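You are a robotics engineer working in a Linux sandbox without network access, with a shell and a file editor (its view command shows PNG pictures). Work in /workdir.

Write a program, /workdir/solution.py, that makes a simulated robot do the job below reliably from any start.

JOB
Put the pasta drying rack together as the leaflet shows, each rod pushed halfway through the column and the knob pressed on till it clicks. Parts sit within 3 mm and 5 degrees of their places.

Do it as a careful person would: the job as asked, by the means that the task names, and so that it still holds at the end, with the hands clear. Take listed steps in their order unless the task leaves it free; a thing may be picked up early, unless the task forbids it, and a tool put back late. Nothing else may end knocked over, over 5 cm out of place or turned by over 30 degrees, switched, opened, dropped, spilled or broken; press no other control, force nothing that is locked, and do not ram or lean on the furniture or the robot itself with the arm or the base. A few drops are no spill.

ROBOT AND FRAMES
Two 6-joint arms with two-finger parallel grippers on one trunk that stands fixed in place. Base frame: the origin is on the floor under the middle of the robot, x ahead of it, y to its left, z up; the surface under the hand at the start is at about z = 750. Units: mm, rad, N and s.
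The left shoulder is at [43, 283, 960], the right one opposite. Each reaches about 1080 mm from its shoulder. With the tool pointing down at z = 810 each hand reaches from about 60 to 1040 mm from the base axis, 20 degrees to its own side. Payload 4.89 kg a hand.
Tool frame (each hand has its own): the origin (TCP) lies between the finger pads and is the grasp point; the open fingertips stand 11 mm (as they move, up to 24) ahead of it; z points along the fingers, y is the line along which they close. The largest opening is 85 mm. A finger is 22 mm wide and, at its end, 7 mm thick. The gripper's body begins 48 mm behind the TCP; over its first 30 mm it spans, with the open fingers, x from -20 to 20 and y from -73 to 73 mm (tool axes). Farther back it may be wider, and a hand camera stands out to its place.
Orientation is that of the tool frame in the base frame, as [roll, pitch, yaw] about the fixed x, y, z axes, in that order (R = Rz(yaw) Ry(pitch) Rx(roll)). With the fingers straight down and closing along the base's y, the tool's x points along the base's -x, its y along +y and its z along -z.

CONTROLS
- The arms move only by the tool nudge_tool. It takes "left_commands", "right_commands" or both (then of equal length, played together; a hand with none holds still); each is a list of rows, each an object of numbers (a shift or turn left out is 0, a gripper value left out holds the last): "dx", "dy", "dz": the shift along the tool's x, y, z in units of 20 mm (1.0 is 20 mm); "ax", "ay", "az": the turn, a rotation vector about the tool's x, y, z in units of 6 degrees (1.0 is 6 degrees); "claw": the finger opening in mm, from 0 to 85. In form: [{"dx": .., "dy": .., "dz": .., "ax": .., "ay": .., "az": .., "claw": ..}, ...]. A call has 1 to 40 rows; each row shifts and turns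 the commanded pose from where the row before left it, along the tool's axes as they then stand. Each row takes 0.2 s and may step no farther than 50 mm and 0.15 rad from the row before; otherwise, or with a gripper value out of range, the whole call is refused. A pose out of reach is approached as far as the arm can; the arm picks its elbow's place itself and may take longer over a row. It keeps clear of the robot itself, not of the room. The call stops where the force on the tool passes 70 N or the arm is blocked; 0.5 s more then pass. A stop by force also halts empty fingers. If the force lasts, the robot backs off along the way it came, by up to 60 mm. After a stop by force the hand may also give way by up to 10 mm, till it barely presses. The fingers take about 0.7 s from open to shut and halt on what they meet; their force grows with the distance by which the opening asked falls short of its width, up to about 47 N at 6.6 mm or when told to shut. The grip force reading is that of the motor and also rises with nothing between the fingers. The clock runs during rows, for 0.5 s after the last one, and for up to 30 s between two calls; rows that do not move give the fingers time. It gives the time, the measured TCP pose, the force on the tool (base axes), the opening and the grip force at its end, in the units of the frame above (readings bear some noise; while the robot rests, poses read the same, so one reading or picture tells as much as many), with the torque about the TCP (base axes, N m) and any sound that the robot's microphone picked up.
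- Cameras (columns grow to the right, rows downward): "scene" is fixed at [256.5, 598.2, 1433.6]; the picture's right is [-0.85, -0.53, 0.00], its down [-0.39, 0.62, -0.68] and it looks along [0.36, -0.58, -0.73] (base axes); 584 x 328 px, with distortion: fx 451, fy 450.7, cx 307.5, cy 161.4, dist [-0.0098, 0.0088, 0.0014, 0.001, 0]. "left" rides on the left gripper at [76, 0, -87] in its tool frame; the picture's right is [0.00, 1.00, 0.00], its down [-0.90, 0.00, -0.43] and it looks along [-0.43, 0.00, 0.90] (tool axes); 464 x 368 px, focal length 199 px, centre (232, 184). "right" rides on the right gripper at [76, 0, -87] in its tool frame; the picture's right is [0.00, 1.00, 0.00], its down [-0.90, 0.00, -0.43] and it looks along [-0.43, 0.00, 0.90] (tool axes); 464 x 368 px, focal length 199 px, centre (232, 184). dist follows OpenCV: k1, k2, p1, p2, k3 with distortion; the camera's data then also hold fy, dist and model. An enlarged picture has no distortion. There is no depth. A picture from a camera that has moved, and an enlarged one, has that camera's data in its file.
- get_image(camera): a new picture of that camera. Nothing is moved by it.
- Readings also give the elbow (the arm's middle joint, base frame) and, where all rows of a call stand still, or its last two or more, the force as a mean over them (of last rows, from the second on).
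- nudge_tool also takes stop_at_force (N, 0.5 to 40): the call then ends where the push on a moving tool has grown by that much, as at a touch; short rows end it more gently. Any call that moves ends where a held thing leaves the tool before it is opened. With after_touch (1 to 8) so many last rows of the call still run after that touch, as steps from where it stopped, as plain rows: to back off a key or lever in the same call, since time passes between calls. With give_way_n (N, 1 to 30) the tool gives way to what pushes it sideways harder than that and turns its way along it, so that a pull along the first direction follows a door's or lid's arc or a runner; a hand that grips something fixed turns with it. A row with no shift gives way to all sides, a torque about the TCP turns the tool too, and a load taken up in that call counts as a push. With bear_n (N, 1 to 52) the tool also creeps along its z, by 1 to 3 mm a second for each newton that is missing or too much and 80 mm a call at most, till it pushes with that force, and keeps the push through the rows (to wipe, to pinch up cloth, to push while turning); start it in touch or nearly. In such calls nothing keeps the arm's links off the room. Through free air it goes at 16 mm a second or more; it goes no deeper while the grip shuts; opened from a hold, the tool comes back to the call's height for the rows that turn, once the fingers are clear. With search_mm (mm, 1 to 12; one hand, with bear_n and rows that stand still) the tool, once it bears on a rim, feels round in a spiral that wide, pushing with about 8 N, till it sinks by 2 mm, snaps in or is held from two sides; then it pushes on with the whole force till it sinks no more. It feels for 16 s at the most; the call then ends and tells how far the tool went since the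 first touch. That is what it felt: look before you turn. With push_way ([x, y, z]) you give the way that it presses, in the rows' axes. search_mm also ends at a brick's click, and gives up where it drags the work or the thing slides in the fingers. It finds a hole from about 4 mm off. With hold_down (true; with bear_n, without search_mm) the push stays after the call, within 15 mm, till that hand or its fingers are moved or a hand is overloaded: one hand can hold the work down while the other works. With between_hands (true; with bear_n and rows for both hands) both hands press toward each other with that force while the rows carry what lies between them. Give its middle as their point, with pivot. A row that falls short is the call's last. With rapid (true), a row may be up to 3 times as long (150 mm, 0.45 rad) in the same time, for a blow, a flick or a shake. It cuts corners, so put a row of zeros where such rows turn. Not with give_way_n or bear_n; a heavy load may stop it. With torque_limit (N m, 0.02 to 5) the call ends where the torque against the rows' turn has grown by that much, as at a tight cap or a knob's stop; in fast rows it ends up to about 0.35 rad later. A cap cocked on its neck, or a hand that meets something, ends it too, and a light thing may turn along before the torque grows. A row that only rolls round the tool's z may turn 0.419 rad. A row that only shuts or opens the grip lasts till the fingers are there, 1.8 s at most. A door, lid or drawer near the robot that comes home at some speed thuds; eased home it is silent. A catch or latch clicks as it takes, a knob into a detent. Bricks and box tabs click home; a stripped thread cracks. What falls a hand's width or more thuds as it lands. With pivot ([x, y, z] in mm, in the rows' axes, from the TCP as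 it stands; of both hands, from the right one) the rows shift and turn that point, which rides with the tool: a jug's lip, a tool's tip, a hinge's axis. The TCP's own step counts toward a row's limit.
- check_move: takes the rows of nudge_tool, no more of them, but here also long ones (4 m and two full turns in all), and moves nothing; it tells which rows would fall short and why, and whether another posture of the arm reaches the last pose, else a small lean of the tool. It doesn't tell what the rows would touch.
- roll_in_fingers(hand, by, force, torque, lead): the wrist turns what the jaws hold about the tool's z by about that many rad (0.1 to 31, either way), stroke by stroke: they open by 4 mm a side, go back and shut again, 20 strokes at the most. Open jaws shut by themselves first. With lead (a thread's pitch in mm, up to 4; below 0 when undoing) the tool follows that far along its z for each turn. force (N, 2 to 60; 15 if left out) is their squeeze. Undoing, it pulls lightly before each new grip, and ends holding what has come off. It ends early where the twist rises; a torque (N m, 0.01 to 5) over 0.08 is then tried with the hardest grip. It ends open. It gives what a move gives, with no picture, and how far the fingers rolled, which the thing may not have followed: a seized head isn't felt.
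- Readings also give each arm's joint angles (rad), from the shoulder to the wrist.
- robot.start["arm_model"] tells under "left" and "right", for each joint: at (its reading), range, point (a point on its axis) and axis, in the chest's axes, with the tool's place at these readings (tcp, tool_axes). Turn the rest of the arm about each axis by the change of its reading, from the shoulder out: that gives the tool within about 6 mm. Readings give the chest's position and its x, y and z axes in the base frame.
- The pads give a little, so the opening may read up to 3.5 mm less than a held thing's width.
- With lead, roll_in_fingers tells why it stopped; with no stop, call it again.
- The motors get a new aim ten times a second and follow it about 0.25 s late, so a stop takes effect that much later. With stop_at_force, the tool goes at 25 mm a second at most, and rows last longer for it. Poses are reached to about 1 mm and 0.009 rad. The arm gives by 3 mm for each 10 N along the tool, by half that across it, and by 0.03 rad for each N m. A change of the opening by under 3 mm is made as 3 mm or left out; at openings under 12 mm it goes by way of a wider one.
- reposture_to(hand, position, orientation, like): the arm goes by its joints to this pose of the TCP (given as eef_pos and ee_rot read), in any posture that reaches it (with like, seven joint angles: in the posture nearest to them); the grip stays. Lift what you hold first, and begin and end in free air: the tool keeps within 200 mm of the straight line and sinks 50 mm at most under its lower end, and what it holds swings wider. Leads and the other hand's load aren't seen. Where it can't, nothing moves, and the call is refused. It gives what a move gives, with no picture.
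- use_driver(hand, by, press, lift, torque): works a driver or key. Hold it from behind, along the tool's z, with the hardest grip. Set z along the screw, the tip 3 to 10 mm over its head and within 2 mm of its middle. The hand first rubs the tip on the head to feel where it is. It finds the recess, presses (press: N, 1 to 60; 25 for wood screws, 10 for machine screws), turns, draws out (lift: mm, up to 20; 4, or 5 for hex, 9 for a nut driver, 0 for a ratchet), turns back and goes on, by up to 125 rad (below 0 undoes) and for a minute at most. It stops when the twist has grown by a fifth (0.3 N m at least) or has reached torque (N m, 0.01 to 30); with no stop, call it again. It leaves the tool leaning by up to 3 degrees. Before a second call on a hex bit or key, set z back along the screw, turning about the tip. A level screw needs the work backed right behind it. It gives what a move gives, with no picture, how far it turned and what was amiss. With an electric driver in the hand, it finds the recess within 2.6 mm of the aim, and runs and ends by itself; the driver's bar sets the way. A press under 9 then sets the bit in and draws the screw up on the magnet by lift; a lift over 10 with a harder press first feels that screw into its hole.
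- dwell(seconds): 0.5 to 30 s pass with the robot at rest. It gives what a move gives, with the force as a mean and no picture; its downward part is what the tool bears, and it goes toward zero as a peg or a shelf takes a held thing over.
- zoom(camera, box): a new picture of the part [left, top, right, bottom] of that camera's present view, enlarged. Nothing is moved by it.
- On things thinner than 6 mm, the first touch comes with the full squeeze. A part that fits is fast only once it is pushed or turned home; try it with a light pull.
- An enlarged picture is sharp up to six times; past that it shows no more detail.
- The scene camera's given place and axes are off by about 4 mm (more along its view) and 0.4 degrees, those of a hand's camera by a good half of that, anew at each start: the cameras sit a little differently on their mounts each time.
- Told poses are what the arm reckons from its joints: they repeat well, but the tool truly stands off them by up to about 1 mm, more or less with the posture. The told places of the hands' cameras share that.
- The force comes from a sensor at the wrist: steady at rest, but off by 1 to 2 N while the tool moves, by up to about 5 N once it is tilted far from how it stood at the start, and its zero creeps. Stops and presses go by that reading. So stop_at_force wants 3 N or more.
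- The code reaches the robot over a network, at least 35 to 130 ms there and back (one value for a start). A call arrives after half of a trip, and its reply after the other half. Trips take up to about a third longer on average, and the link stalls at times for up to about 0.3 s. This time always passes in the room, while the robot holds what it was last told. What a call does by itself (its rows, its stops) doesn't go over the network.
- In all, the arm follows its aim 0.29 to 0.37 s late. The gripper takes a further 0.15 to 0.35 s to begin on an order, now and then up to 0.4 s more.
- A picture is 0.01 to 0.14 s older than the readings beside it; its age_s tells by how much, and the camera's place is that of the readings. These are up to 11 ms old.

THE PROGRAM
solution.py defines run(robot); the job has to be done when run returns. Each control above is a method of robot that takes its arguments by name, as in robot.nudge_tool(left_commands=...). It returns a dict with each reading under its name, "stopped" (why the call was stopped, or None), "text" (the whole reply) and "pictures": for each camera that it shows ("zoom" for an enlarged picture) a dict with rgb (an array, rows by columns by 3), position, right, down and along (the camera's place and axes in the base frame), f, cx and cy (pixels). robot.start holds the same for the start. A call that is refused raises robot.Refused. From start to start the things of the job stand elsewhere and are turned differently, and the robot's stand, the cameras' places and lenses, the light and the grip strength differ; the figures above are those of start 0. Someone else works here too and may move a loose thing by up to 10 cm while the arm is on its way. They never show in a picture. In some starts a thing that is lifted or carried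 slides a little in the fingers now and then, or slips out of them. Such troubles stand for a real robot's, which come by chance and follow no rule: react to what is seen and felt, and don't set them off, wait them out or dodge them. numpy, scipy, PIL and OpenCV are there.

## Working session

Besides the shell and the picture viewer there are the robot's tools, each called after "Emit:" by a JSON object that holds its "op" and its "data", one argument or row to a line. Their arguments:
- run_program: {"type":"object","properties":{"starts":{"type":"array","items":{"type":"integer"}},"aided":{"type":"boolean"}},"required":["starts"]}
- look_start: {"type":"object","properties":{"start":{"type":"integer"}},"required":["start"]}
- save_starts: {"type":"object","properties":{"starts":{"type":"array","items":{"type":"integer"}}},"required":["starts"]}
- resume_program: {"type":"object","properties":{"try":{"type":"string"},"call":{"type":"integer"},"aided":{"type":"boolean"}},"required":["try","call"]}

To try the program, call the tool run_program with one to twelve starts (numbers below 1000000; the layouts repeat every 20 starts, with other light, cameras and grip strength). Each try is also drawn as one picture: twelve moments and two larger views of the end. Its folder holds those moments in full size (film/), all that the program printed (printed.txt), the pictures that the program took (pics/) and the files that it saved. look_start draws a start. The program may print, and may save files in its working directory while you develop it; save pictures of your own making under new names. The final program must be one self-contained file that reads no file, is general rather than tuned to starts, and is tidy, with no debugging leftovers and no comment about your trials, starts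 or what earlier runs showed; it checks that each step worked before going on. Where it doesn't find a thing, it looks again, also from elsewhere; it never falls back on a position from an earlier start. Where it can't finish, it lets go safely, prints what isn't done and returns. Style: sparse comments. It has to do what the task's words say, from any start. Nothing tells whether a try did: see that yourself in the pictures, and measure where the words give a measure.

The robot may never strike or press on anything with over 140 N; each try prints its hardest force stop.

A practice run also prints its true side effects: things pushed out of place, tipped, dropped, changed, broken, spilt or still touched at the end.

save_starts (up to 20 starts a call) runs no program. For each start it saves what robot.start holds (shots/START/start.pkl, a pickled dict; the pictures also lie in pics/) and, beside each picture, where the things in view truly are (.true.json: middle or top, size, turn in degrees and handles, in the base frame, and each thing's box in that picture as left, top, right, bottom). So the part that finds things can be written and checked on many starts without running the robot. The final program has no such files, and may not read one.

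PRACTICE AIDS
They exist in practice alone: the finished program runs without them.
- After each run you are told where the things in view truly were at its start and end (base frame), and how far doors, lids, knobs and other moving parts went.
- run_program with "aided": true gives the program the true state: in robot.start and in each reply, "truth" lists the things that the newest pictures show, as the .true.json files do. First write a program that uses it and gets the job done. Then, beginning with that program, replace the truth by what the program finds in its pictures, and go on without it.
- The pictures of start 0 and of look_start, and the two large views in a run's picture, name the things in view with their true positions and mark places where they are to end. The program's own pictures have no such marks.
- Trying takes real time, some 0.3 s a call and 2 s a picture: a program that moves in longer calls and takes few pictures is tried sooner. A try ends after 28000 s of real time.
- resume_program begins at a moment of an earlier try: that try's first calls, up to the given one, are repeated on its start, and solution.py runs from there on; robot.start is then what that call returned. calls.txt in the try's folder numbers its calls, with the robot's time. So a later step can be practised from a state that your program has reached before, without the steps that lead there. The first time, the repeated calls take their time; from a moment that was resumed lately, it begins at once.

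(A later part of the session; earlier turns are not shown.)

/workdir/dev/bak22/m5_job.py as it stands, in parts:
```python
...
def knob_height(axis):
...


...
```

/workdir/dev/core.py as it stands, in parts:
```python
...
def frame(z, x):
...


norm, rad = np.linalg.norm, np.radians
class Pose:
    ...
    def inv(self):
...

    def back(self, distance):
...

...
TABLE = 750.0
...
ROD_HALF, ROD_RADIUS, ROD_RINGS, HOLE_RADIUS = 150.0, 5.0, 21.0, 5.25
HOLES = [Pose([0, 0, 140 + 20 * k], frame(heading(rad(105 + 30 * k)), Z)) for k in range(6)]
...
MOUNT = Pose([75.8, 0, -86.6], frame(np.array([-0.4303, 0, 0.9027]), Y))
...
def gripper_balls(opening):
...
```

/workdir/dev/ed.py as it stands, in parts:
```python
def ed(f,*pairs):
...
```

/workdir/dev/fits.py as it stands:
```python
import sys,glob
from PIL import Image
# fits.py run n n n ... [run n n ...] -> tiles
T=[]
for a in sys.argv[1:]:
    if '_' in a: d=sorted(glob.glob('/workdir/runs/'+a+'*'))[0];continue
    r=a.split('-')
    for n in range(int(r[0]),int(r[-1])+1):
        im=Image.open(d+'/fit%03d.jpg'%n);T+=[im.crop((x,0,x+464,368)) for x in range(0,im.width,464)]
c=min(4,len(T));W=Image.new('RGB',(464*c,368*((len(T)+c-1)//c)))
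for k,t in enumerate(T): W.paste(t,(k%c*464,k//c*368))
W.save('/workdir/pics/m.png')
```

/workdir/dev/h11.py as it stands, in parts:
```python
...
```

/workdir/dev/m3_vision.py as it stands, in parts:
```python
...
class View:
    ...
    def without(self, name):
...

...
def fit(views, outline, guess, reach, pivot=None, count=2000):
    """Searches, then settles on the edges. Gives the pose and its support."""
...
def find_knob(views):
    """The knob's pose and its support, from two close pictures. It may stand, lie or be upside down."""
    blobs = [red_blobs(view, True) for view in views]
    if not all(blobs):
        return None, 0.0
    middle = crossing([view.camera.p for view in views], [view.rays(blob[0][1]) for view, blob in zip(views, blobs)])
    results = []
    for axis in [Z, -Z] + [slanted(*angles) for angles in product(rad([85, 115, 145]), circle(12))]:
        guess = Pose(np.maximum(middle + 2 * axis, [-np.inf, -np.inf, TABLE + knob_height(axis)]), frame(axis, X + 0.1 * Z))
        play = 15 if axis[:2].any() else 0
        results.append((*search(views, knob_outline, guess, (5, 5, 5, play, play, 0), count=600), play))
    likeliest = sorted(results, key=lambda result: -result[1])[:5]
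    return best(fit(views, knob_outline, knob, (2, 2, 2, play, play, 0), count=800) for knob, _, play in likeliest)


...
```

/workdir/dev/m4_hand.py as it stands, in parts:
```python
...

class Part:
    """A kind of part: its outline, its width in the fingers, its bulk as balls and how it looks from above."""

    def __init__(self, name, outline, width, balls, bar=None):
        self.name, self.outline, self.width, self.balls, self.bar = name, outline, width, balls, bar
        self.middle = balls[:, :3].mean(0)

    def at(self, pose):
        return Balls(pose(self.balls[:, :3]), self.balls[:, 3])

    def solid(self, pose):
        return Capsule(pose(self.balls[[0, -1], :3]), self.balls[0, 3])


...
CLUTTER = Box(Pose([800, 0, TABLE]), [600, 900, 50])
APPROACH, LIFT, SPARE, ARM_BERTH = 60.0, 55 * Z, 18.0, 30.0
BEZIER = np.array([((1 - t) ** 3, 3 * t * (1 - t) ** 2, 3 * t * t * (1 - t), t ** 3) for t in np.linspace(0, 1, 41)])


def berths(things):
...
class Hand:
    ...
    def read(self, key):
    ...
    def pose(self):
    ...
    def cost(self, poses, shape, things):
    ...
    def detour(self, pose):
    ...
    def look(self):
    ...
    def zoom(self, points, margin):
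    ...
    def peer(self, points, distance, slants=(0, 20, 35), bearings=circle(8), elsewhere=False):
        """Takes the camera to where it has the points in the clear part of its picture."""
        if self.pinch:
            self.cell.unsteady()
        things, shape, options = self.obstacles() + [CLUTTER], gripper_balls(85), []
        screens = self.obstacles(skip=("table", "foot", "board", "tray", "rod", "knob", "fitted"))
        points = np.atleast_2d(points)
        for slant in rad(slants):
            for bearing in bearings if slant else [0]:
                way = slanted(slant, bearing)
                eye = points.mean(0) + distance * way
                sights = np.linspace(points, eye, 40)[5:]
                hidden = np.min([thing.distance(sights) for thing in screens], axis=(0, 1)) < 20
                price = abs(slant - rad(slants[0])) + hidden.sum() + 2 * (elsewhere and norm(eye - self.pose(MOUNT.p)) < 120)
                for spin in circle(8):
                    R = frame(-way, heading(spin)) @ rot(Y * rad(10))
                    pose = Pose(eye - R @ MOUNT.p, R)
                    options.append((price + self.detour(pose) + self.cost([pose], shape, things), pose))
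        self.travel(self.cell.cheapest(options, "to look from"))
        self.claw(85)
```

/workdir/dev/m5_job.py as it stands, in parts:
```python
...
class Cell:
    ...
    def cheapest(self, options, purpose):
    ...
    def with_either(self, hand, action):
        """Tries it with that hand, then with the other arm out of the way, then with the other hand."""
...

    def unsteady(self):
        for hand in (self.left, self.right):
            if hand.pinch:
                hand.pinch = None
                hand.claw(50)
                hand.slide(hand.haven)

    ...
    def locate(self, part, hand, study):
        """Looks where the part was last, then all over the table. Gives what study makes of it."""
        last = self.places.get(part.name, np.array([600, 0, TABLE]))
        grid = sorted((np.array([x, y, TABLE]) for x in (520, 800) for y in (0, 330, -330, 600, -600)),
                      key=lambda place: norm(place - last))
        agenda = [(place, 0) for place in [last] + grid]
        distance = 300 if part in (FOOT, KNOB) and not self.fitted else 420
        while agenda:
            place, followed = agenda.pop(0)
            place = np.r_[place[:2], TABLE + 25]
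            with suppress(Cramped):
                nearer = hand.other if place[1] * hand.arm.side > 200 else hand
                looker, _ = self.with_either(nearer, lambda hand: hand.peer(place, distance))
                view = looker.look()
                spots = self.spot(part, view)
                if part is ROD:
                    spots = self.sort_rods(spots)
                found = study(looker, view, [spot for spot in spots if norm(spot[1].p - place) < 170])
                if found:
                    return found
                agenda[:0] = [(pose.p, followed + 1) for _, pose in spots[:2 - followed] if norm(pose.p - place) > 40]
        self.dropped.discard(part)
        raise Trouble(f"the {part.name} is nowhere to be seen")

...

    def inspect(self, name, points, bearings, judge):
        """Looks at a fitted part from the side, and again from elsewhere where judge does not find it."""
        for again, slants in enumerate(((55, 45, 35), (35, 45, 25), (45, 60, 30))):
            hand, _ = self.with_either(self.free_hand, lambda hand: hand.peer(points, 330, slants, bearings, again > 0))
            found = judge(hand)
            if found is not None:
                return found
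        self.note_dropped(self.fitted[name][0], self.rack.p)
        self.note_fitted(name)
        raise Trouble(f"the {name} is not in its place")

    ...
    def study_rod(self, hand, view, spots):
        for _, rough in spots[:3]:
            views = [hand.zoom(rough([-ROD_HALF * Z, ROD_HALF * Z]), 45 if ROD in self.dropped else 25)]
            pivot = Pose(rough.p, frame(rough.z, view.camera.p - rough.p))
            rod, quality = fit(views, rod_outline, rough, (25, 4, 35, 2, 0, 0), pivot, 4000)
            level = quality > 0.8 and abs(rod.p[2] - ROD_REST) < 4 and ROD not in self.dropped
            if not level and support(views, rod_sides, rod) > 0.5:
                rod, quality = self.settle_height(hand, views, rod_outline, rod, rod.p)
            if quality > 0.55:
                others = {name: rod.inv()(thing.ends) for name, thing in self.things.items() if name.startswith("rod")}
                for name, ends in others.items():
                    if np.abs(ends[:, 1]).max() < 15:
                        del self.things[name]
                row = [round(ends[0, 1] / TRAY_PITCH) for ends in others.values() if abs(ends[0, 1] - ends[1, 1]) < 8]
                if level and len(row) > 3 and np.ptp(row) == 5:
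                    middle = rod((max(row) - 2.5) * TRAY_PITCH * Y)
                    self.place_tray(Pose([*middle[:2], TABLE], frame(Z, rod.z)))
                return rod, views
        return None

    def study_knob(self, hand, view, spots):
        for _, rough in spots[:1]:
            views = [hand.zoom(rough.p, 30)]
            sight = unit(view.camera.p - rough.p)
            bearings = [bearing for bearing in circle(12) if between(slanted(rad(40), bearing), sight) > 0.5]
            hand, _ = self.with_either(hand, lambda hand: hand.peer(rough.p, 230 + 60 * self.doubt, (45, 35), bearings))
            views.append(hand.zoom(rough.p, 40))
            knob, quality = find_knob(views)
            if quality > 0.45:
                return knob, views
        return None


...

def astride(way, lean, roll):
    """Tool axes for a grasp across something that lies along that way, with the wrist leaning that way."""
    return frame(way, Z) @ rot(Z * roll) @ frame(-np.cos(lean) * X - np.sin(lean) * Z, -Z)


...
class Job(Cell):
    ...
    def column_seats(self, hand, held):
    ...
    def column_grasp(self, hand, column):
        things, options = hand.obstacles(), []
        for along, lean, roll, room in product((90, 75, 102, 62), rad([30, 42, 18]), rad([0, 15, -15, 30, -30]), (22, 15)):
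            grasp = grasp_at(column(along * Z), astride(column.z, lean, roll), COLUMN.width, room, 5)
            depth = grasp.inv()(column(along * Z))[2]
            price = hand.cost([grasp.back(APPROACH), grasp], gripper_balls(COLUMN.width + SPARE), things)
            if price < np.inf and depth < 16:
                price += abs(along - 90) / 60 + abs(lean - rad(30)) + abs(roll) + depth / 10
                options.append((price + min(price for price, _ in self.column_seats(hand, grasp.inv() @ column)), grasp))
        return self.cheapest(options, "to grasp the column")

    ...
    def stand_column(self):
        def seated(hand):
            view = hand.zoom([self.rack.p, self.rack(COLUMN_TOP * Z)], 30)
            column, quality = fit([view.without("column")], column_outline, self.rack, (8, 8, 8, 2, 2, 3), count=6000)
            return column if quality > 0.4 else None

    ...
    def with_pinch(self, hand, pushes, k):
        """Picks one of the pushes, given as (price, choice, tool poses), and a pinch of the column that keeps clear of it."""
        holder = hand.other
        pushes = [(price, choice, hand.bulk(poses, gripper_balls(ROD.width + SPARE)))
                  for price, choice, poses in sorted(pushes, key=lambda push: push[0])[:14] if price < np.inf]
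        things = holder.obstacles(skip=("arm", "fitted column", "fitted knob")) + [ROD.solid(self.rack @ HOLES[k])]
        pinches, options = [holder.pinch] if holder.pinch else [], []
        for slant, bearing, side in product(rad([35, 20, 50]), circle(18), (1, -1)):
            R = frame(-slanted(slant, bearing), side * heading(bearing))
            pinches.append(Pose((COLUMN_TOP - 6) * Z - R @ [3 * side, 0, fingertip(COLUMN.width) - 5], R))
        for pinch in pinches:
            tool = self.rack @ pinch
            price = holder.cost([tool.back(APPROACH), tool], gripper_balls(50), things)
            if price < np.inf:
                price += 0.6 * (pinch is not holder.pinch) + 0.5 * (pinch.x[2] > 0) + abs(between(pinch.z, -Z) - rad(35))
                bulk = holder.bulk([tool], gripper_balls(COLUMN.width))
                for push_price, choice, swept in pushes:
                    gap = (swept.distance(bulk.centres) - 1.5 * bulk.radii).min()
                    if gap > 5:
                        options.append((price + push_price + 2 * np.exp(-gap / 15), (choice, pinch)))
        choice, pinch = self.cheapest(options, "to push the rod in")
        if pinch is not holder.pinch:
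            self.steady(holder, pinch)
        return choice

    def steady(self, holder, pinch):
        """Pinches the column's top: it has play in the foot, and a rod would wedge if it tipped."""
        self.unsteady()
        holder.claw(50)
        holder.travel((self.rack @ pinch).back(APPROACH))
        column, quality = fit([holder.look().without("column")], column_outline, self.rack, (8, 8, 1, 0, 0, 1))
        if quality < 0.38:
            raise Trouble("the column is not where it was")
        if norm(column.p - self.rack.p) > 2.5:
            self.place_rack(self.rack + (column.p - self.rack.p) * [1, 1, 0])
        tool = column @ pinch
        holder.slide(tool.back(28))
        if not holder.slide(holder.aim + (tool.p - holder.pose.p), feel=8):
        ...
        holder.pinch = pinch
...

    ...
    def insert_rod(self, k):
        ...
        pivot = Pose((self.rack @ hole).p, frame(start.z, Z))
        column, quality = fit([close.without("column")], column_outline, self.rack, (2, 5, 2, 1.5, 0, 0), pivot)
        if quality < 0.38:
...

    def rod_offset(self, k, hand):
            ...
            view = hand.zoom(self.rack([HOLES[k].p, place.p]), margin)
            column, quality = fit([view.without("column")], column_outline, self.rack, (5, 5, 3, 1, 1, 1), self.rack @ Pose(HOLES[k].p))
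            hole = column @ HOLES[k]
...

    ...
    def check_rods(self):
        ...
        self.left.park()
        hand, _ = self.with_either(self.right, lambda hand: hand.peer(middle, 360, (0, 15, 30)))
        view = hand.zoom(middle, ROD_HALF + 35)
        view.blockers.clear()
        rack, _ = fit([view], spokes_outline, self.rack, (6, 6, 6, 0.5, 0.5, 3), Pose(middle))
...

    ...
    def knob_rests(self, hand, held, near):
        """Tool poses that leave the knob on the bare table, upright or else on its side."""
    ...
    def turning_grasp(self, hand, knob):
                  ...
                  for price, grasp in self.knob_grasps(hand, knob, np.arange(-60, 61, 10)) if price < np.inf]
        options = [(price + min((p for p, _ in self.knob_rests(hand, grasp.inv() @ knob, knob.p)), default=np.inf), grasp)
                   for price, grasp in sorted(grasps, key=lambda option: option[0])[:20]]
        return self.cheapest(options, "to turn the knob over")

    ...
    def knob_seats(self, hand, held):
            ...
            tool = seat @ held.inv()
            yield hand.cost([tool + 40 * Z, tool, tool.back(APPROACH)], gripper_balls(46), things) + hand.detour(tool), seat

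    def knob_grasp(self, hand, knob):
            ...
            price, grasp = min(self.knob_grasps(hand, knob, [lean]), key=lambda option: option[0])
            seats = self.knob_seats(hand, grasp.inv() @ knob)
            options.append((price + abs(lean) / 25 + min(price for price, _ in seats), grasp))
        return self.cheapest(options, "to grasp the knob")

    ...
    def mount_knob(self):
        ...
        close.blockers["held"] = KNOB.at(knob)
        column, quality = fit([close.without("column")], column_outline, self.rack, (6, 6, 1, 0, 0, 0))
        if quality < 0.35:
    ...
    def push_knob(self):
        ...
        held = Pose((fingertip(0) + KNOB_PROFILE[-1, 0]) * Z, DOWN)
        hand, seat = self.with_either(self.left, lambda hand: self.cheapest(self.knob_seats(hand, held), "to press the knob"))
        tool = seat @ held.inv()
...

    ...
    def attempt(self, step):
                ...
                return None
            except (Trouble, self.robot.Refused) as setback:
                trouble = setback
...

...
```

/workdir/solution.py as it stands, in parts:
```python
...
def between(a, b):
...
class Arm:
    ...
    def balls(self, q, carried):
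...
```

Emit:
{"op": "run_program", "data": {
  "starts": [82,80,77,83,10,11],
  "aided": true
}}

```text
start 82: the program ran to its end; ended at 649 s after 286 calls; force stops 0; side effects: none; picture: runs/031_start82/film.png
truly, at the start (base frame, mm): pasta rack foot middle [698.0, -68.0, 762.0], turned 58.0 degrees; rack column middle [635.0, 165.0, 783.0], turned -102.0 degrees; drying rod middle [623.0, -313.0, 775.0], turned 2.0 degrees; drying rod middle [624.0, -353.0, 775.0], turned 2.0 degrees; drying rod middle [625.0, -393.0, 775.0], turned 2.0 degrees; drying rod middle [626.0, -433.0, 775.0], turned 2.0 degrees; drying rod middle [628.0, -473.0, 775.0], turned 2.0 degrees; drying rod middle [629.0, -513.0, 775.0], turned 2.0 degrees; rack knob middle [504.0, 252.0, 774.0], turned 62.0 degrees; rod board middle [626.0, -414.0, 763.0], turned -88.0 degrees; column board middle [639.0, 181.0, 762.0], turned -102.0 degrees
truly, at the end (base frame, mm): pasta rack foot middle [698.0, -67.0, 762.0], turned 58.0 degrees; rack column middle [698.0, -68.0, 898.0], turned -123.0 degrees; drying rod middle [697.0, -68.0, 913.0], turned -18.0 degrees; drying rod middle [698.0, -68.0, 933.0], turned 13.0 degrees; drying rod middle [697.0, -68.0, 953.0], turned 42.0 degrees; drying rod middle [697.0, -69.0, 973.0], turned 72.0 degrees; drying rod middle [698.0, -68.0, 993.0], turned 102.0 degrees; drying rod middle [697.0, -67.0, 1013.0], turned -48.0 degrees; rack knob middle [698.0, -68.0, 1051.0], turned 52.0 degrees; rod board middle [626.0, -413.0, 763.0], turned -88.0 degrees

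start 80: the program ran to its end; ended at 677 s after 301 calls; force stops 0; side effects: none; picture: runs/031_start80/film.png
truly, at the start (base frame, mm): pasta rack foot middle [634.0, 82.0, 762.0], turned -14.0 degrees; rack column middle [599.0, 315.0, 783.0], turned -86.0 degrees; drying rod middle [576.0, -80.0, 775.0], turned 1.0 degrees; drying rod middle [576.0, -120.0, 775.0], turned 1.0 degrees; drying rod middle [576.0, -160.0, 775.0], turned 1.0 degrees; drying rod middle [577.0, -200.0, 775.0], turned 1.0 degrees; drying rod middle [577.0, -240.0, 775.0], turned 1.0 degrees; drying rod middle [578.0, -280.0, 775.0], turned 1.0 degrees; rack knob middle [490.0, 251.0, 774.0], turned 173.0 degrees; column board middle [599.0, 332.0, 762.0], turned -86.0 degrees; rod board middle [577.0, -181.0, 763.0], turned -89.0 degrees; pasta rack leaflet middle [901.0, -40.0, 883.0], turned -87.0 degrees
truly, at the end (base frame, mm): pasta rack foot middle [634.0, 83.0, 762.0], turned -14.0 degrees; rack column middle [634.0, 82.0, 898.0], turned 167.0 degrees; drying rod middle [634.0, 82.0, 913.0], turned 91.0 degrees; drying rod middle [634.0, 82.0, 933.0], turned 122.0 degrees; drying rod middle [634.0, 82.0, 953.0], turned -28.0 degrees; drying rod middle [635.0, 82.0, 973.0], turned 2.0 degrees; drying rod middle [634.0, 83.0, 993.0], turned 31.0 degrees; drying rod middle [634.0, 82.0, 1013.0], turned 62.0 degrees; rack knob middle [634.0, 82.0, 1051.0], turned 131.0 degrees; column board middle [599.0, 332.0, 762.0], turned -86.0 degrees

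start 77: the program ran to its end; ended at 689 s after 300 calls; force stops 0; side effects: none; picture: runs/031_start77/film.png
truly, at the start (base frame, mm): pasta rack foot middle [566.0, -33.0, 762.0], turned -103.0 degrees; rack column middle [548.0, 258.0, 783.0], turned -81.0 degrees; drying rod middle [571.0, -232.0, 775.0], turned -6.0 degrees; drying rod middle [567.0, -271.0, 775.0], turned -6.0 degrees; drying rod middle [563.0, -311.0, 775.0], turned -6.0 degrees; drying rod middle [559.0, -351.0, 775.0], turned -6.0 degrees; drying rod middle [555.0, -391.0, 775.0], turned -6.0 degrees; drying rod middle [551.0, -431.0, 775.0], turned -6.0 degrees; rack knob middle [600.0, 324.0, 774.0], turned -45.0 degrees; column board middle [546.0, 275.0, 762.0], turned -81.0 degrees; rod board middle [561.0, -332.0, 763.0], turned -96.0 degrees; pasta rack leaflet middle [877.0, 46.0, 883.0], turned -90.0 degrees
truly, at the end (base frame, mm): pasta rack foot middle [566.0, -33.0, 762.0], turned -103.0 degrees; rack column middle [566.0, -33.0, 898.0], turned -104.0 degrees; drying rod middle [565.0, -33.0, 913.0], turned 1.0 degrees; drying rod middle [566.0, -33.0, 933.0], turned 30.0 degrees; drying rod middle [566.0, -33.0, 953.0], turned 62.0 degrees; drying rod middle [566.0, -32.0, 973.0], turned 91.0 degrees; drying rod middle [567.0, -32.0, 993.0], turned 121.0 degrees; drying rod middle [565.0, -33.0, 1013.0], turned 151.0 degrees; rack knob middle [566.0, -33.0, 1051.0], turned -105.0 degrees; rod board middle [561.0, -330.0, 763.0], turned -96.0 degrees; column board middle [546.0, 275.0, 762.0], turned -81.0 degrees

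start 83: the program ran to its end; ended at 760 s after 324 calls; force stops 0; side effects: none; picture: runs/031_start83/film.png
truly, at the start (base frame, mm): pasta rack foot middle [469.0, 187.0, 762.0], turned 79.0 degrees; rack column middle [526.0, 380.0, 783.0], turned -96.0 degrees; drying rod middle [576.0, -94.0, 775.0], turned -13.0 degrees; drying rod middle [568.0, -133.0, 775.0], turned -13.0 degrees; drying rod middle [559.0, -172.0, 775.0], turned -13.0 degrees; drying rod middle [550.0, -211.0, 775.0], turned -13.0 degrees; drying rod middle [542.0, -250.0, 775.0], turned -13.0 degrees; drying rod middle [533.0, -289.0, 775.0], turned -13.0 degrees; rack knob middle [419.0, 450.0, 774.0], turned 35.0 degrees; rod board middle [555.0, -192.0, 763.0], turned -103.0 degrees; column board middle [529.0, 397.0, 762.0], turned -96.0 degrees; pasta rack leaflet middle [871.0, 101.0, 883.0], turned -91.0 degrees
truly, at the end (base frame, mm): pasta rack foot middle [468.0, 187.0, 762.0], turned 79.0 degrees; rack column middle [468.0, 187.0, 898.0], turned -100.0 degrees; drying rod middle [468.0, 186.0, 913.0], turned 5.0 degrees; drying rod middle [468.0, 186.0, 933.0], turned 36.0 degrees; drying rod middle [469.0, 187.0, 953.0], turned 64.0 degrees; drying rod middle [468.0, 187.0, 973.0], turned 94.0 degrees; drying rod middle [468.0, 188.0, 993.0], turned 124.0 degrees; drying rod middle [468.0, 187.0, 1013.0], turned 155.0 degrees; rack knob middle [468.0, 187.0, 1051.0], turned 24.0 degrees; column board middle [529.0, 397.0, 762.0], turned -96.0 degrees; rod board middle [555.0, -191.0, 763.0], turned -102.0 degrees

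start 10: the program ran to its end; ended at 684 s after 312 calls; force stops 0; side effects: none; picture: runs/031_start10/film.png
truly, at the start (base frame, mm): pasta rack foot middle [721.0, 63.0, 762.0], turned -107.0 degrees; rack column middle [652.0, 315.0, 783.0], turned -84.0 degrees; drying rod middle [608.0, -129.0, 775.0], turned 1.0 degrees; drying rod middle [608.0, -169.0, 775.0], turned 1.0 degrees; drying rod middle [609.0, -209.0, 775.0], turned 1.0 degrees; drying rod middle [609.0, -249.0, 775.0], turned 1.0 degrees; drying rod middle [609.0, -289.0, 775.0], turned 1.0 degrees; drying rod middle [610.0, -329.0, 775.0], turned 1.0 degrees; rack knob middle [607.0, 157.0, 766.0], turned 179.0 degrees; rod board middle [609.0, -230.0, 763.0], turned -89.0 degrees; column board middle [651.0, 332.0, 762.0], turned -84.0 degrees; pasta rack leaflet middle [977.0, 24.0, 883.0], turned -91.0 degrees
truly, at the end (base frame, mm): pasta rack foot middle [721.0, 63.0, 762.0], turned -107.0 degrees; rack column middle [721.0, 64.0, 898.0], turned -108.0 degrees; drying rod middle [720.0, 64.0, 913.0], turned -3.0 degrees; drying rod middle [721.0, 64.0, 933.0], turned 28.0 degrees; drying rod middle [721.0, 64.0, 953.0], turned 58.0 degrees; drying rod middle [721.0, 64.0, 973.0], turned 87.0 degrees; drying rod middle [721.0, 64.0, 993.0], turned 117.0 degrees; drying rod middle [720.0, 64.0, 1013.0], turned -34.0 degrees; rack knob middle [721.0, 64.0, 1051.0], turned -121.0 degrees; column board middle [651.0, 332.0, 762.0], turned -84.0 degrees; rod board middle [609.0, -229.0, 763.0], turned -89.0 degrees

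start 11: the program ran to its end; ended at 747 s after 338 calls; force stops 0; side effects: none; picture: runs/031_start11/film.png
truly, at the start (base frame, mm): pasta rack foot middle [736.0, -15.0, 762.0], turned -148.0 degrees; rack column middle [737.0, 307.0, 783.0], turned -86.0 degrees; drying rod middle [735.0, -231.0, 775.0], turned 5.0 degrees; drying rod middle [738.0, -270.0, 775.0], turned 5.0 degrees; drying rod middle [742.0, -310.0, 775.0], turned 5.0 degrees; drying rod middle [745.0, -350.0, 775.0], turned 5.0 degrees; drying rod middle [748.0, -390.0, 775.0], turned 5.0 degrees; drying rod middle [751.0, -430.0, 775.0], turned 5.0 degrees; rack knob middle [630.0, 201.0, 766.0], turned 140.0 degrees; rod board middle [743.0, -331.0, 763.0], turned -85.0 degrees; column board middle [737.0, 324.0, 762.0], turned -86.0 degrees
truly, at the end (base frame, mm): pasta rack foot middle [736.0, -15.0, 762.0], turned -148.0 degrees; rack column middle [736.0, -15.0, 898.0], turned -147.0 degrees; drying rod middle [736.0, -14.0, 913.0], turned 137.0 degrees; drying rod middle [735.0, -14.0, 933.0], turned -10.0 degrees; drying rod middle [735.0, -14.0, 953.0], turned 18.0 degrees; drying rod middle [736.0, -14.0, 973.0], turned 49.0 degrees; drying rod middle [735.0, -15.0, 993.0], turned 78.0 degrees; drying rod middle [736.0, -15.0, 1013.0], turned 108.0 degrees; rack knob middle [736.0, -15.0, 1051.0], turned 173.0 degrees; column board middle [737.0, 324.0, 762.0], turned -86.0 degrees; rod board middle [743.0, -330.0, 763.0], turned -85.0 degrees
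```

```bash
cd /workdir/dev && python3 sm.py 031 q | uniq | cut -c1-170 | head -70; python3 h11.py 031 | awk '{print $1,$2,$4,$6,$12,$0}' | sed -E 's/ start[0-9]+ [0-9]+ tail.*moved/ moved/' | cut -c1-120
```

```text
031_start10 1:-0.9 2:-1.8 2:0.5 3:-1.6 3:-0.3 4:0.3 5:-0.7 6:0.5 | coltries 0 | 
031_start11 1:2.0 1:0.3 2:-4.4 2:-0.6 3:-0.7 4:-1.9 4:0.2 5:-1.0 6:-0.7 | coltries 0 | 
     45 TROUBLE ('the rod is not where it was',) take<fetch<fetch_rod
     157 TROUBLE ('the rod has slipped out of the fingers',) check_grip<travel<insert_rod
031_start77 1:-1.0 2:-0.7 3:-2.1 3:-0.4 4:1.0 5:-2.3 5:-0.1 6:0.6 | coltries 1 | 
031_start80 1:1.9 1:0.2 2:-0.0 3:2.5 3:0.3 4:1.2 5:-1.4 5:0.1 6:-1.6 6:-0.9 | coltries 1 | 
031_start82 1:-0.7 2:0.0 3:-0.6 4:-1.2 5:-0.6 6:-1.5 6:0.5 | coltries 0 | 
     208 t=459 R travel<insert_rod<thread_rod n=33 [727.8, -425.9 HEARD thud
     208 TROUBLE ('the rod has slipped out of the fingers',) check_grip<travel<insert_rod
031_start83 1:-2.0 1:0.1 2:-0.6 3:-1.7 3:0.5 4:-1.5 4:-0.1 5:0.5 6:-3.5 6:0.2 | coltries 1 | 
FIT calibrate gripper                          n=12 med 0.92 low 0.89(77:2) 0.89(83:2) 0.90(82:1)
FIT study_foot foot                            n=6 med 1.00 low 0.88(77:3) 1.00(10:3) 1.00(11:3)
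FIT study_column shaft                         n=18 med 0.68 low 0.23(80:5) 0.45(11:5) 0.47(77:17)
FIT study_column column                        n=18 med 0.58 low 0.20(77:11) 0.21(77:15) 0.22(80:7)
FIT take column                                n=12 med 0.89 low 0.57(77:21) 0.62(10:9) 0.65(77:20)
FIT find_held column                           n=48 med 0.25 low 0.11(77:23) 0.12(11:12) 0.12(82:11)
FIT insert_column foot                         n=6 med 0.96 low 0.85(10:18) 0.88(80:18) 0.93(77:30)
FIT seated<inspect column                      n=6 med 0.87 low 0.72(11:19) 0.79(80:19) 0.86(83:19)
FIT best knob                                  n=65 med 0.57 low 0.45(10:23) 0.45(77:36) 0.46(10:22)
FIT take knob                                  n=14 med 0.98 low 0.97(10:25) 0.97(83:111) 0.97(83:112)
FIT find_held knob                             n=20 med 0.89 low 0.86(11:120) 0.86(11:121) 0.86(80:112)
FIT study_rod rod                              n=39 med 0.99 low 0.74(11:28) 0.80(11:62) 0.81(11:25)
FIT take rod                                   n=78 med 0.99 low 0.18(11:27) 0.47(11:31) 0.53(11:65)
FIT steady column                              n=13 med 0.75 low 0.50(10:101) 0.64(77:88) 0.65(77:40)
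FIT find_held                                  n=108 med 0.67 low 0.17(11:36) 0.25(11:33) 0.25(11:35)
FIT measure_rod ringed                         n=72 med 0.94 low 0.28(10:106) 0.54(77:45) 0.72(11:104)
SUP measure_rod rod                            n=72 med 0.97 low 0.38(10:) 0.60(77:) 0.79(11:)
FIT insert_rod column                          n=36 med 0.78 low 0.45(10:107) 0.53(10:84) 0.55(11:72)
FIT rod_offset column                          n=52 med 0.75 low 0.48(83:101) 0.48(83:104) 0.52(83:90)
FIT rod_offset r                               n=52 med 0.93 low 0.83(10:75) 0.83(77:73) 0.83(80:103)
FIT shift_rod r                                n=16 med 0.94 low 0.71(11:56) 0.79(11:86) 0.85(10:73)
FIT mount_knob column                          n=6 med 0.68 low 0.54(11:122) 0.55(77:120) 0.61(82:111)
FIT seated<inspect knob                        n=6 med 0.95 low 0.87(80:114) 0.92(10:120) 0.93(83:116)
FIT check_rods spokes                          n=6 med 0.75 low 0.43(11:124) 0.64(77:122) 0.69(10:121)
FIT check_rods rod                             n=36 med 0.81 low 0.36(11:127) 0.45(11:126) 0.55(11:125)
SUP study_rod r                                n=3 med 0.98 low 0.86(11:) 0.98(82:) 0.99(11:)
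FIT settle_height rod                          n=3 med 0.78 low 0.66(11:29) 0.78(11:63) 0.97(82:85)
start10 40 0.75 1.00 0.82 moved [0.8 0.1 0.6] pitch 0.3 truth [ 0.8  0.2 -0.2]
start10 51 0.58 0.98 0.89 moved [ 0.9 -0.   0.8] pitch 0.3 truth [ 0.4  0.4 -0.5]
start10 65 0.95 0.98 0.78 moved [ 0.6 -0.1  0.7] pitch 0.1 truth [ 0.4  0.8 -0.3]
start10 79 0.83 0.92 0.53 moved [ 0.6 -0.  -0.1] pitch 0.2 truth [1.2 0.4 0.2]
start10 90 0.67 0.85 0.94 moved [-0.1 -0.   0.2] pitch -0.5 truth [ 0.4  0.4 -0.6]
start10 102 0.58 0.90 0.45 moved [ 1.2  0.1 -1.5] pitch 1.4 truth [ 1.  -0.5  1.5]
start11 33 0.25 0.95 0.86 moved [ 1.2 -0.1  0.5] pitch 0.6 truth [ 0.5 -0.4 -1.1]
start11 48 0.58 0.94 0.56 moved [-2.6  0.3  1.3] pitch -1.7 truth [ 0.2  0.8 -3.8]
start11 67 0.33 0.95 0.55 moved [0.3 0.2 0.9] pitch -0.2 truth [0.7 0.9 0.2]
start11 78 0.75 0.95 0.75 moved [0.6 0.  1.2] pitch 0.1 truth [ 0.7  0.3 -0.7]
start11 92 0.42 0.87 0.61 moved [0.7 0.1 0.8] pitch 0.2 truth [0.5 0.3 0.5]
start11 103 0.75 0.72 0.90 moved [ 2.1  0.  -0.9] pitch 1.4 truth [ 0.1 -0.5 -1.1]
start77 41 0.33 0.97 0.75 moved [ 0.8 -0.   0.8] pitch 0.3 truth [-0.2  0.5 -2.2]
start77 52 0.42 0.95 0.78 moved [1.1 0.  0.4] pitch 0.5 truth [ 0.2 -0.5 -1.9]
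start77 63 0.92 0.92 0.78 moved [ 1.2 -0.   0.8] pitch 0.6 truth [-0.  -0.8 -0.6]
start77 77 0.50 0.78 0.67 moved [ 1.1 -0.1 -0.8] pitch 0.6 truth [-0.2 -1.   2.1]
start77 89 0.58 0.74 0.76 moved [ 1.8 -0.  -0.1] pitch 1.2 truth [ 0.2 -0.3 -0. ]
start77 103 0.58 0.90 0.67 moved [-0.1 -0.   0.2] pitch -0.3 truth [0.2 0.9 1.9]
start80 29 0.50 0.83 0.96 moved [ 1.8 -0.1 -0. ] pitch 0.3 truth [ 0.9  0.5 -2.3]
start80 43 0.75 0.94 0.82 moved [0.3 0.1 0.1] pitch 0.1 truth [-0.3 -0.1  0.3]
start80 54 0.50 0.87 0.78 moved [ 0.7  0.1 -0.2] pitch 0.5 truth [-0.3  0.3  1.7]
start80 68 0.33 0.98 0.80 moved [0.8 0.1 0.5] pitch 0.3 truth [ 0.4 -0.   2.1]
start80 79 0.42 0.93 0.83 moved [-1.3  0.1 -0.8] pitch -0.4 truth [-0.2  0.2 -1.2]
start80 93 0.83 0.95 0.82 moved [ 1.1 -0.1  1. ] pitch 0.4 truth [ 0.3  1.1 -1.5]
start82 29 0.83 0.94 0.93 moved [ 0.8  0.1 -0. ] pitch 0.3 truth [ 0.2  0.2 -0.3]
start82 40 0.83 0.97 0.79 moved [ 0.6  0.1 -0.2] pitch 0.2 truth [0.  0.3 0.3]
start82 51 0.83 0.98 0.91 moved [0.2 0.  1.4] pitch -0.2 truth [-0.2 -0.4  0.2]
start82 62 0.67 0.91 0.65 moved [-0.2  0.   1.3] pitch -0.3 truth [0.1 0.1 1.1]
start82 73 0.91 0.84 0.69 moved [0.3 0.  0.3] pitch 0.0 truth [ 0.4 -0.   0.3]
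start82 89 0.83 0.93 0.64 moved [-0.8 -0.1 -1.2] pitch -1.1 truth [ 0.9  0.2 -0.2]
start83 29 0.42 0.99 0.92 moved [1.  0.1 1.9] pitch -0.0 truth [ 0.3 -0.1 -1.7]
start83 44 0.58 1.00 0.78 moved [1.2 0.1 1.7] pitch -0.2 truth [ 0.   0.3 -1.3]
start83 55 0.67 0.98 0.83 moved [ 1.1 -0.1  2.3] pitch 0.4 truth [ 0.8 -0.4 -1.8]
start83 69 0.83 0.92 0.74 moved [ 1.4 -0.2  0.6] pitch 0.4 truth [ 0.3 -0.1 -0.8]
start83 84 0.67 0.97 0.68 moved [ 0.9 -0.2  0.9] pitch 0.2 truth [ 0.5 -0.6  0.2]
start83 95 0.25 0.81 0.71 moved [-1.6 -0.   0.6] pitch -1.0 truth [ 1.1 -0.7 -1.8]
```

```bash
cd /workdir/dev && python3 fits.py 031_start10 103 107 031_start11 124 127 104 122 031_start83 101 031_start77 90 031_start10 101; awk 'length>120 {print FILENAME":"FNR": "length}' m[0-5]_*.py
```

```text
m3_vision.py:336: 124
m4_hand.py:265: 125
m5_job.py:214: 121
m5_job.py:402: 123
m5_job.py:408: 121
m5_job.py:476: 126
m5_job.py:489: 121
m5_job.py:537: 121
m5_job.py:614: 136
m5_job.py:692: 121
m5_job.py:703: 122
m5_job.py:723: 122
m5_job.py:747: 124
m5_job.py:808: 126
```

View /workdir/pics/m.png

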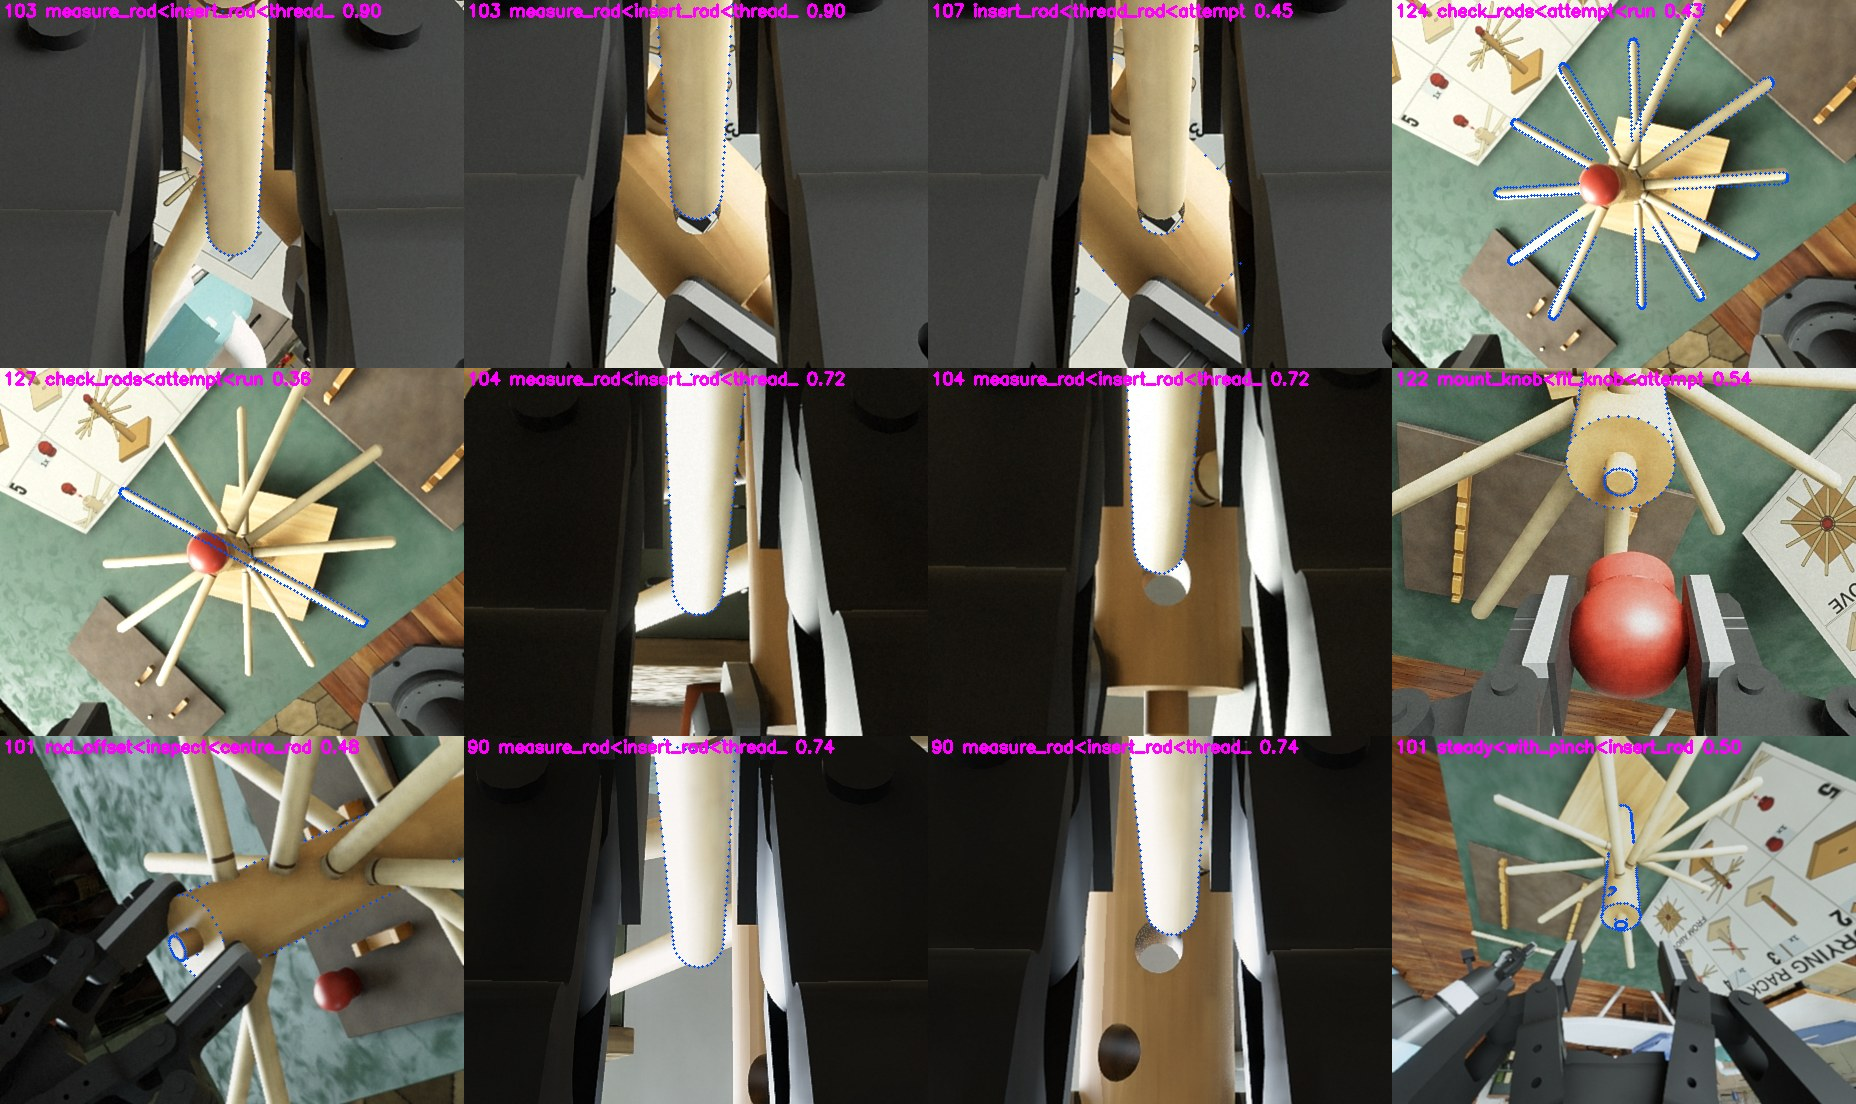

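```bash
cd /workdir/dev && python3 - <<'E'
from ed import ed
ed('m3_vision.py','''        guess = Pose(np.maximum(middle + 2 * axis, [-np.inf, -np.inf, TABLE + knob_height(axis)]), frame(axis, X + 0.1 * Z))
        play = 15 if axis[:2].any() else 0
''','''        centre = np.maximum(middle + 2 * axis, [-np.inf, -np.inf, TABLE + knob_height(axis)])
        guess, play = Pose(centre, frame(axis, X + 0.1 * Z)), 15 if axis[:2].any() else 0
''')
ed('m4_hand.py','''                price = abs(slant - rad(slants[0])) + hidden.sum() + 2 * (elsewhere and norm(eye - self.pose(MOUNT.p)) < 120)
''','''                stale = elsewhere and norm(eye - self.pose(MOUNT.p)) < 120
                price = abs(slant - rad(slants[0])) + hidden.sum() + 2 * stale
''')
ed('m5_job.py',
'''            hand, _ = self.with_either(hand, lambda hand: hand.peer(rough.p, 230 + 60 * self.doubt, (45, 35), bearings))
''' if 0 else '''            hand, _ = self.with_either(hand, lambda hand: hand.peer(rough.p, 230 + 60 * self.doubt, (45, 35), bearings))
''','''            hand = self.peer(hand, rough.p, 230 + 60 * self.doubt, (45, 35), bearings)
''',
'''            hand, _ = self.with_either(self.free_hand, lambda hand: hand.peer(points, 330, slants, bearings, again > 0))
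            found = judge(hand)
''','''            found = judge(self.peer(self.free_hand, points, 330, slants, bearings, again > 0))
''',
'''                nearer = hand.other if place[1] * hand.arm.side > 200 else hand
                looker, _ = self.with_either(nearer, lambda hand: hand.peer(place, distance))
''','''                looker = self.peer(hand.other if place[1] * hand.arm.side > 200 else hand, place, distance)
''',
'''        hand, _ = self.with_either(self.right, lambda hand: hand.peer(middle, 360, (0, 15, 30)))
        view = hand.zoom(middle, ROD_HALF + 35)
''','''        view = self.peer(self.right, middle, 360, (0, 15, 30)).zoom(middle, ROD_HALF + 35)
''',
'''    def unsteady(self):
''','''    def peer(self, preferred, *target):
        return self.with_either(preferred, lambda hand: hand.peer(*target))[0]

    def unsteady(self):
''',
'''                others = {name: rod.inv()(thing.ends) for name, thing in self.things.items() if name.startswith("rod")}
''' if 0 else '''        for along, lean, roll, room in product((90, 75, 102, 62), rad([30, 42, 18]), rad([0, 15, -15, 30, -30]), (22, 15)):
''','''        leans, rolls = rad([30, 42, 18]), rad([0, 15, -15, 30, -30])
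        for along, lean, roll, room in product((90, 75, 102, 62), leans, rolls, (22, 15)):
''',
'''                options.append((price + min(price for price, _ in self.column_seats(hand, grasp.inv() @ column)), grasp))
''','''                options.append((price + lowest_price(self.column_seats(hand, grasp.inv() @ column)), grasp))
''',
'''        options = [(price + min((p for p, _ in self.knob_rests(hand, grasp.inv() @ knob, knob.p)), default=np.inf), grasp)
''','''        options = [(price + lowest_price(self.knob_rests(hand, grasp.inv() @ knob, knob.p)), grasp)
''',
'''            seats = self.knob_seats(hand, grasp.inv() @ knob)
            options.append((price + abs(lean) / 25 + min(price for price, _ in seats), grasp))
''','''            options.append((price + abs(lean) / 25 + lowest_price(self.knob_seats(hand, grasp.inv() @ knob)), grasp))
''',
'''def astride(''','''def lowest_price(options):
    return min((price for price, _ in options), default=np.inf)


def astride(''',
'''"""Picks one of the pushes, given as (price, choice, tool poses), and a pinch of the column that keeps clear of it."""''',
'''"""Picks one of the pushes, given as (price, choice, tool poses), and steadies the column clear of it."""''',
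'''        column, quality = fit([holder.look().without("column")], column_outline, self.rack, (8, 8, 1, 0, 0, 1))
''','''        column, quality = self.find_column(holder.look(), (8, 8, 1, 0, 0, 1))
''',
'''fit([view.without("column")], column_outline, self.rack, (8, 8, 8, 2, 2, 3), count=6000)''','''self.find_column(view, (8, 8, 8, 2, 2, 3), count=6000)''',
'''fit([close.without("column")], column_outline, self.rack, (2, 5, 2, 1.5, 0, 0), pivot)''','''self.find_column(close, (2, 5, 2, 1.5, 0, 0), pivot=pivot)''',
'''fit([view.without("column")], column_outline, self.rack, (5, 5, 3, 1, 1, 1), self.rack @ Pose(HOLES[k].p))''','''self.find_column(view, (5, 5, 3, 1, 1, 1), pivot=self.rack @ Pose(HOLES[k].p))''',
'''fit([close.without("column")], column_outline, self.rack, (6, 6, 1, 0, 0, 0))''','''self.find_column(close, (6, 6, 1, 0, 0, 0))''',
'''    def inspect(self''','''    def find_column(self, view, reach, **options):
        return fit([view.without("column")], column_outline, self.rack, reach, **options)

    def inspect(self''',
'''            yield hand.cost([tool + 40 * Z, tool, tool.back(APPROACH)], gripper_balls(46), things) + hand.detour(tool), seat
''','''            price = hand.cost([tool + 40 * Z, tool, tool.back(APPROACH)], gripper_balls(46), things)
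            yield price + hand.detour(tool), seat
''',
'''lambda hand: self.cheapest(self.knob_seats(hand, held), "to press the knob"))''','''lambda hand: self.cheapest(self.knob_seats(hand, held), "to press"))''',
'''            except (Trouble, self.robot.Refused) as setback:''','''            except (Trouble, ValueError, self.robot.Refused) as setback:''')
E
./build.sh final; awk 'length>120 {print FILENAME":"FNR": "$0}' m[0-5]_*.py
```

```text
1919 ../solution.py
m5_job.py:218:         """Leaves out the tray's rails, and the rods in the tray while a dropped one, which may lie on them, is about."""
m5_job.py:498:                 price += 0.6 * (pinch is not holder.pinch) + 0.5 * (pinch.x[2] > 0) + abs(between(pinch.z, -Z) - rad(35))
m5_job.py:546:             price = hand.cost(poses, hand.shape(), things) + hand.cost(leaving, gripper_balls(ROD.width + SPARE), things)
m5_job.py:700:             price = hand.cost([grasp.back(APPROACH), grasp + Z, grasp + LIFT], gripper_balls(KNOB.width + SPARE), things)
m5_job.py:711:                 price = hand.cost([tool + LIFT, tool + Z, tool.back(APPROACH)], gripper_balls(KNOB.width + SPARE), things)
```

```bash
cd /workdir/dev && python3 - <<'E'
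from ed import ed
import re
ed('m4_hand.py','APPROACH, LIFT, SPARE, ARM_BERTH = 60.0, 55 * Z, 18.0, 30.0\n','',
'class Part:','APPROACH, LIFT, SPARE, ARM_BERTH = 60.0, 55 * Z, 18.0, 30.0\n\n\nclass Part:',
'        self.middle = balls[:, :3].mean(0)\n','        self.middle, self.open_jaws = balls[:, :3].mean(0), gripper_balls(min(width + SPARE, 85))\n')
s=open('m5_job.py').read()
s,n=re.subn(r'gripper_balls\((\w+)\.width \+ SPARE\)',r'\1.open_jaws',s);print(n)
open('m5_job.py','w').write(s)
ed('m5_job.py','''"""Leaves out the tray's rails, and the rods in the tray while a dropped one, which may lie on them, is about."""''','''"""Leaves out the tray's rails, and its rods too while a dropped one, which may lie on them, is about."""''',
'''                price += 0.6 * (pinch is not holder.pinch) + 0.5 * (pinch.x[2] > 0) + abs(between(pinch.z, -Z) - rad(35))
''','''                price += 0.6 * (pinch is not holder.pinch) + 0.5 * (pinch.x[2] > 0)
                price += abs(between(pinch.z, -Z) - rad(35))
''')
E
./build.sh final; python3 lint.py | tail -12; grep -n '#' ../solution.py | grep -v -- '-----'; grep -n 'open(\|print(\|pickle\|truth' ../solution.py; mkdir -p bak32; cp m[0-5]_*.py dbg.py ../solution.py bak32/
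```

```text
7
1922 ../solution.py
unused misses pose
unused find_bars scan
unused find_bars low
unused find_bars high
unused route swerve
unused peer sights
unused survey top
unused study_foot wood
unused study_knob sight
unused lay_flat height
unused turning_grasp wanted
longest line 120
98:# Turned parts have their axis along z. The column's origin is its shoulder, the foot's the mouth of its mortise.
125:# An outline has one row for each edge point that the eye sees: its place, its tangent,
126:# and 1 where it belongs to a telling feature (an end, a hole) rather than to a long side.
549:    # Pictures from other postures than the last may be off by the arm's own error.
1612:        start = self.rack @ hole @ Pose([-7, 0, -STAND_OFF])  # a little low, so that the tip does not hide the hole
1920:            print(f"Not done: {', '.join(name for name, _ in steps[i:])} ({reason}).")
```

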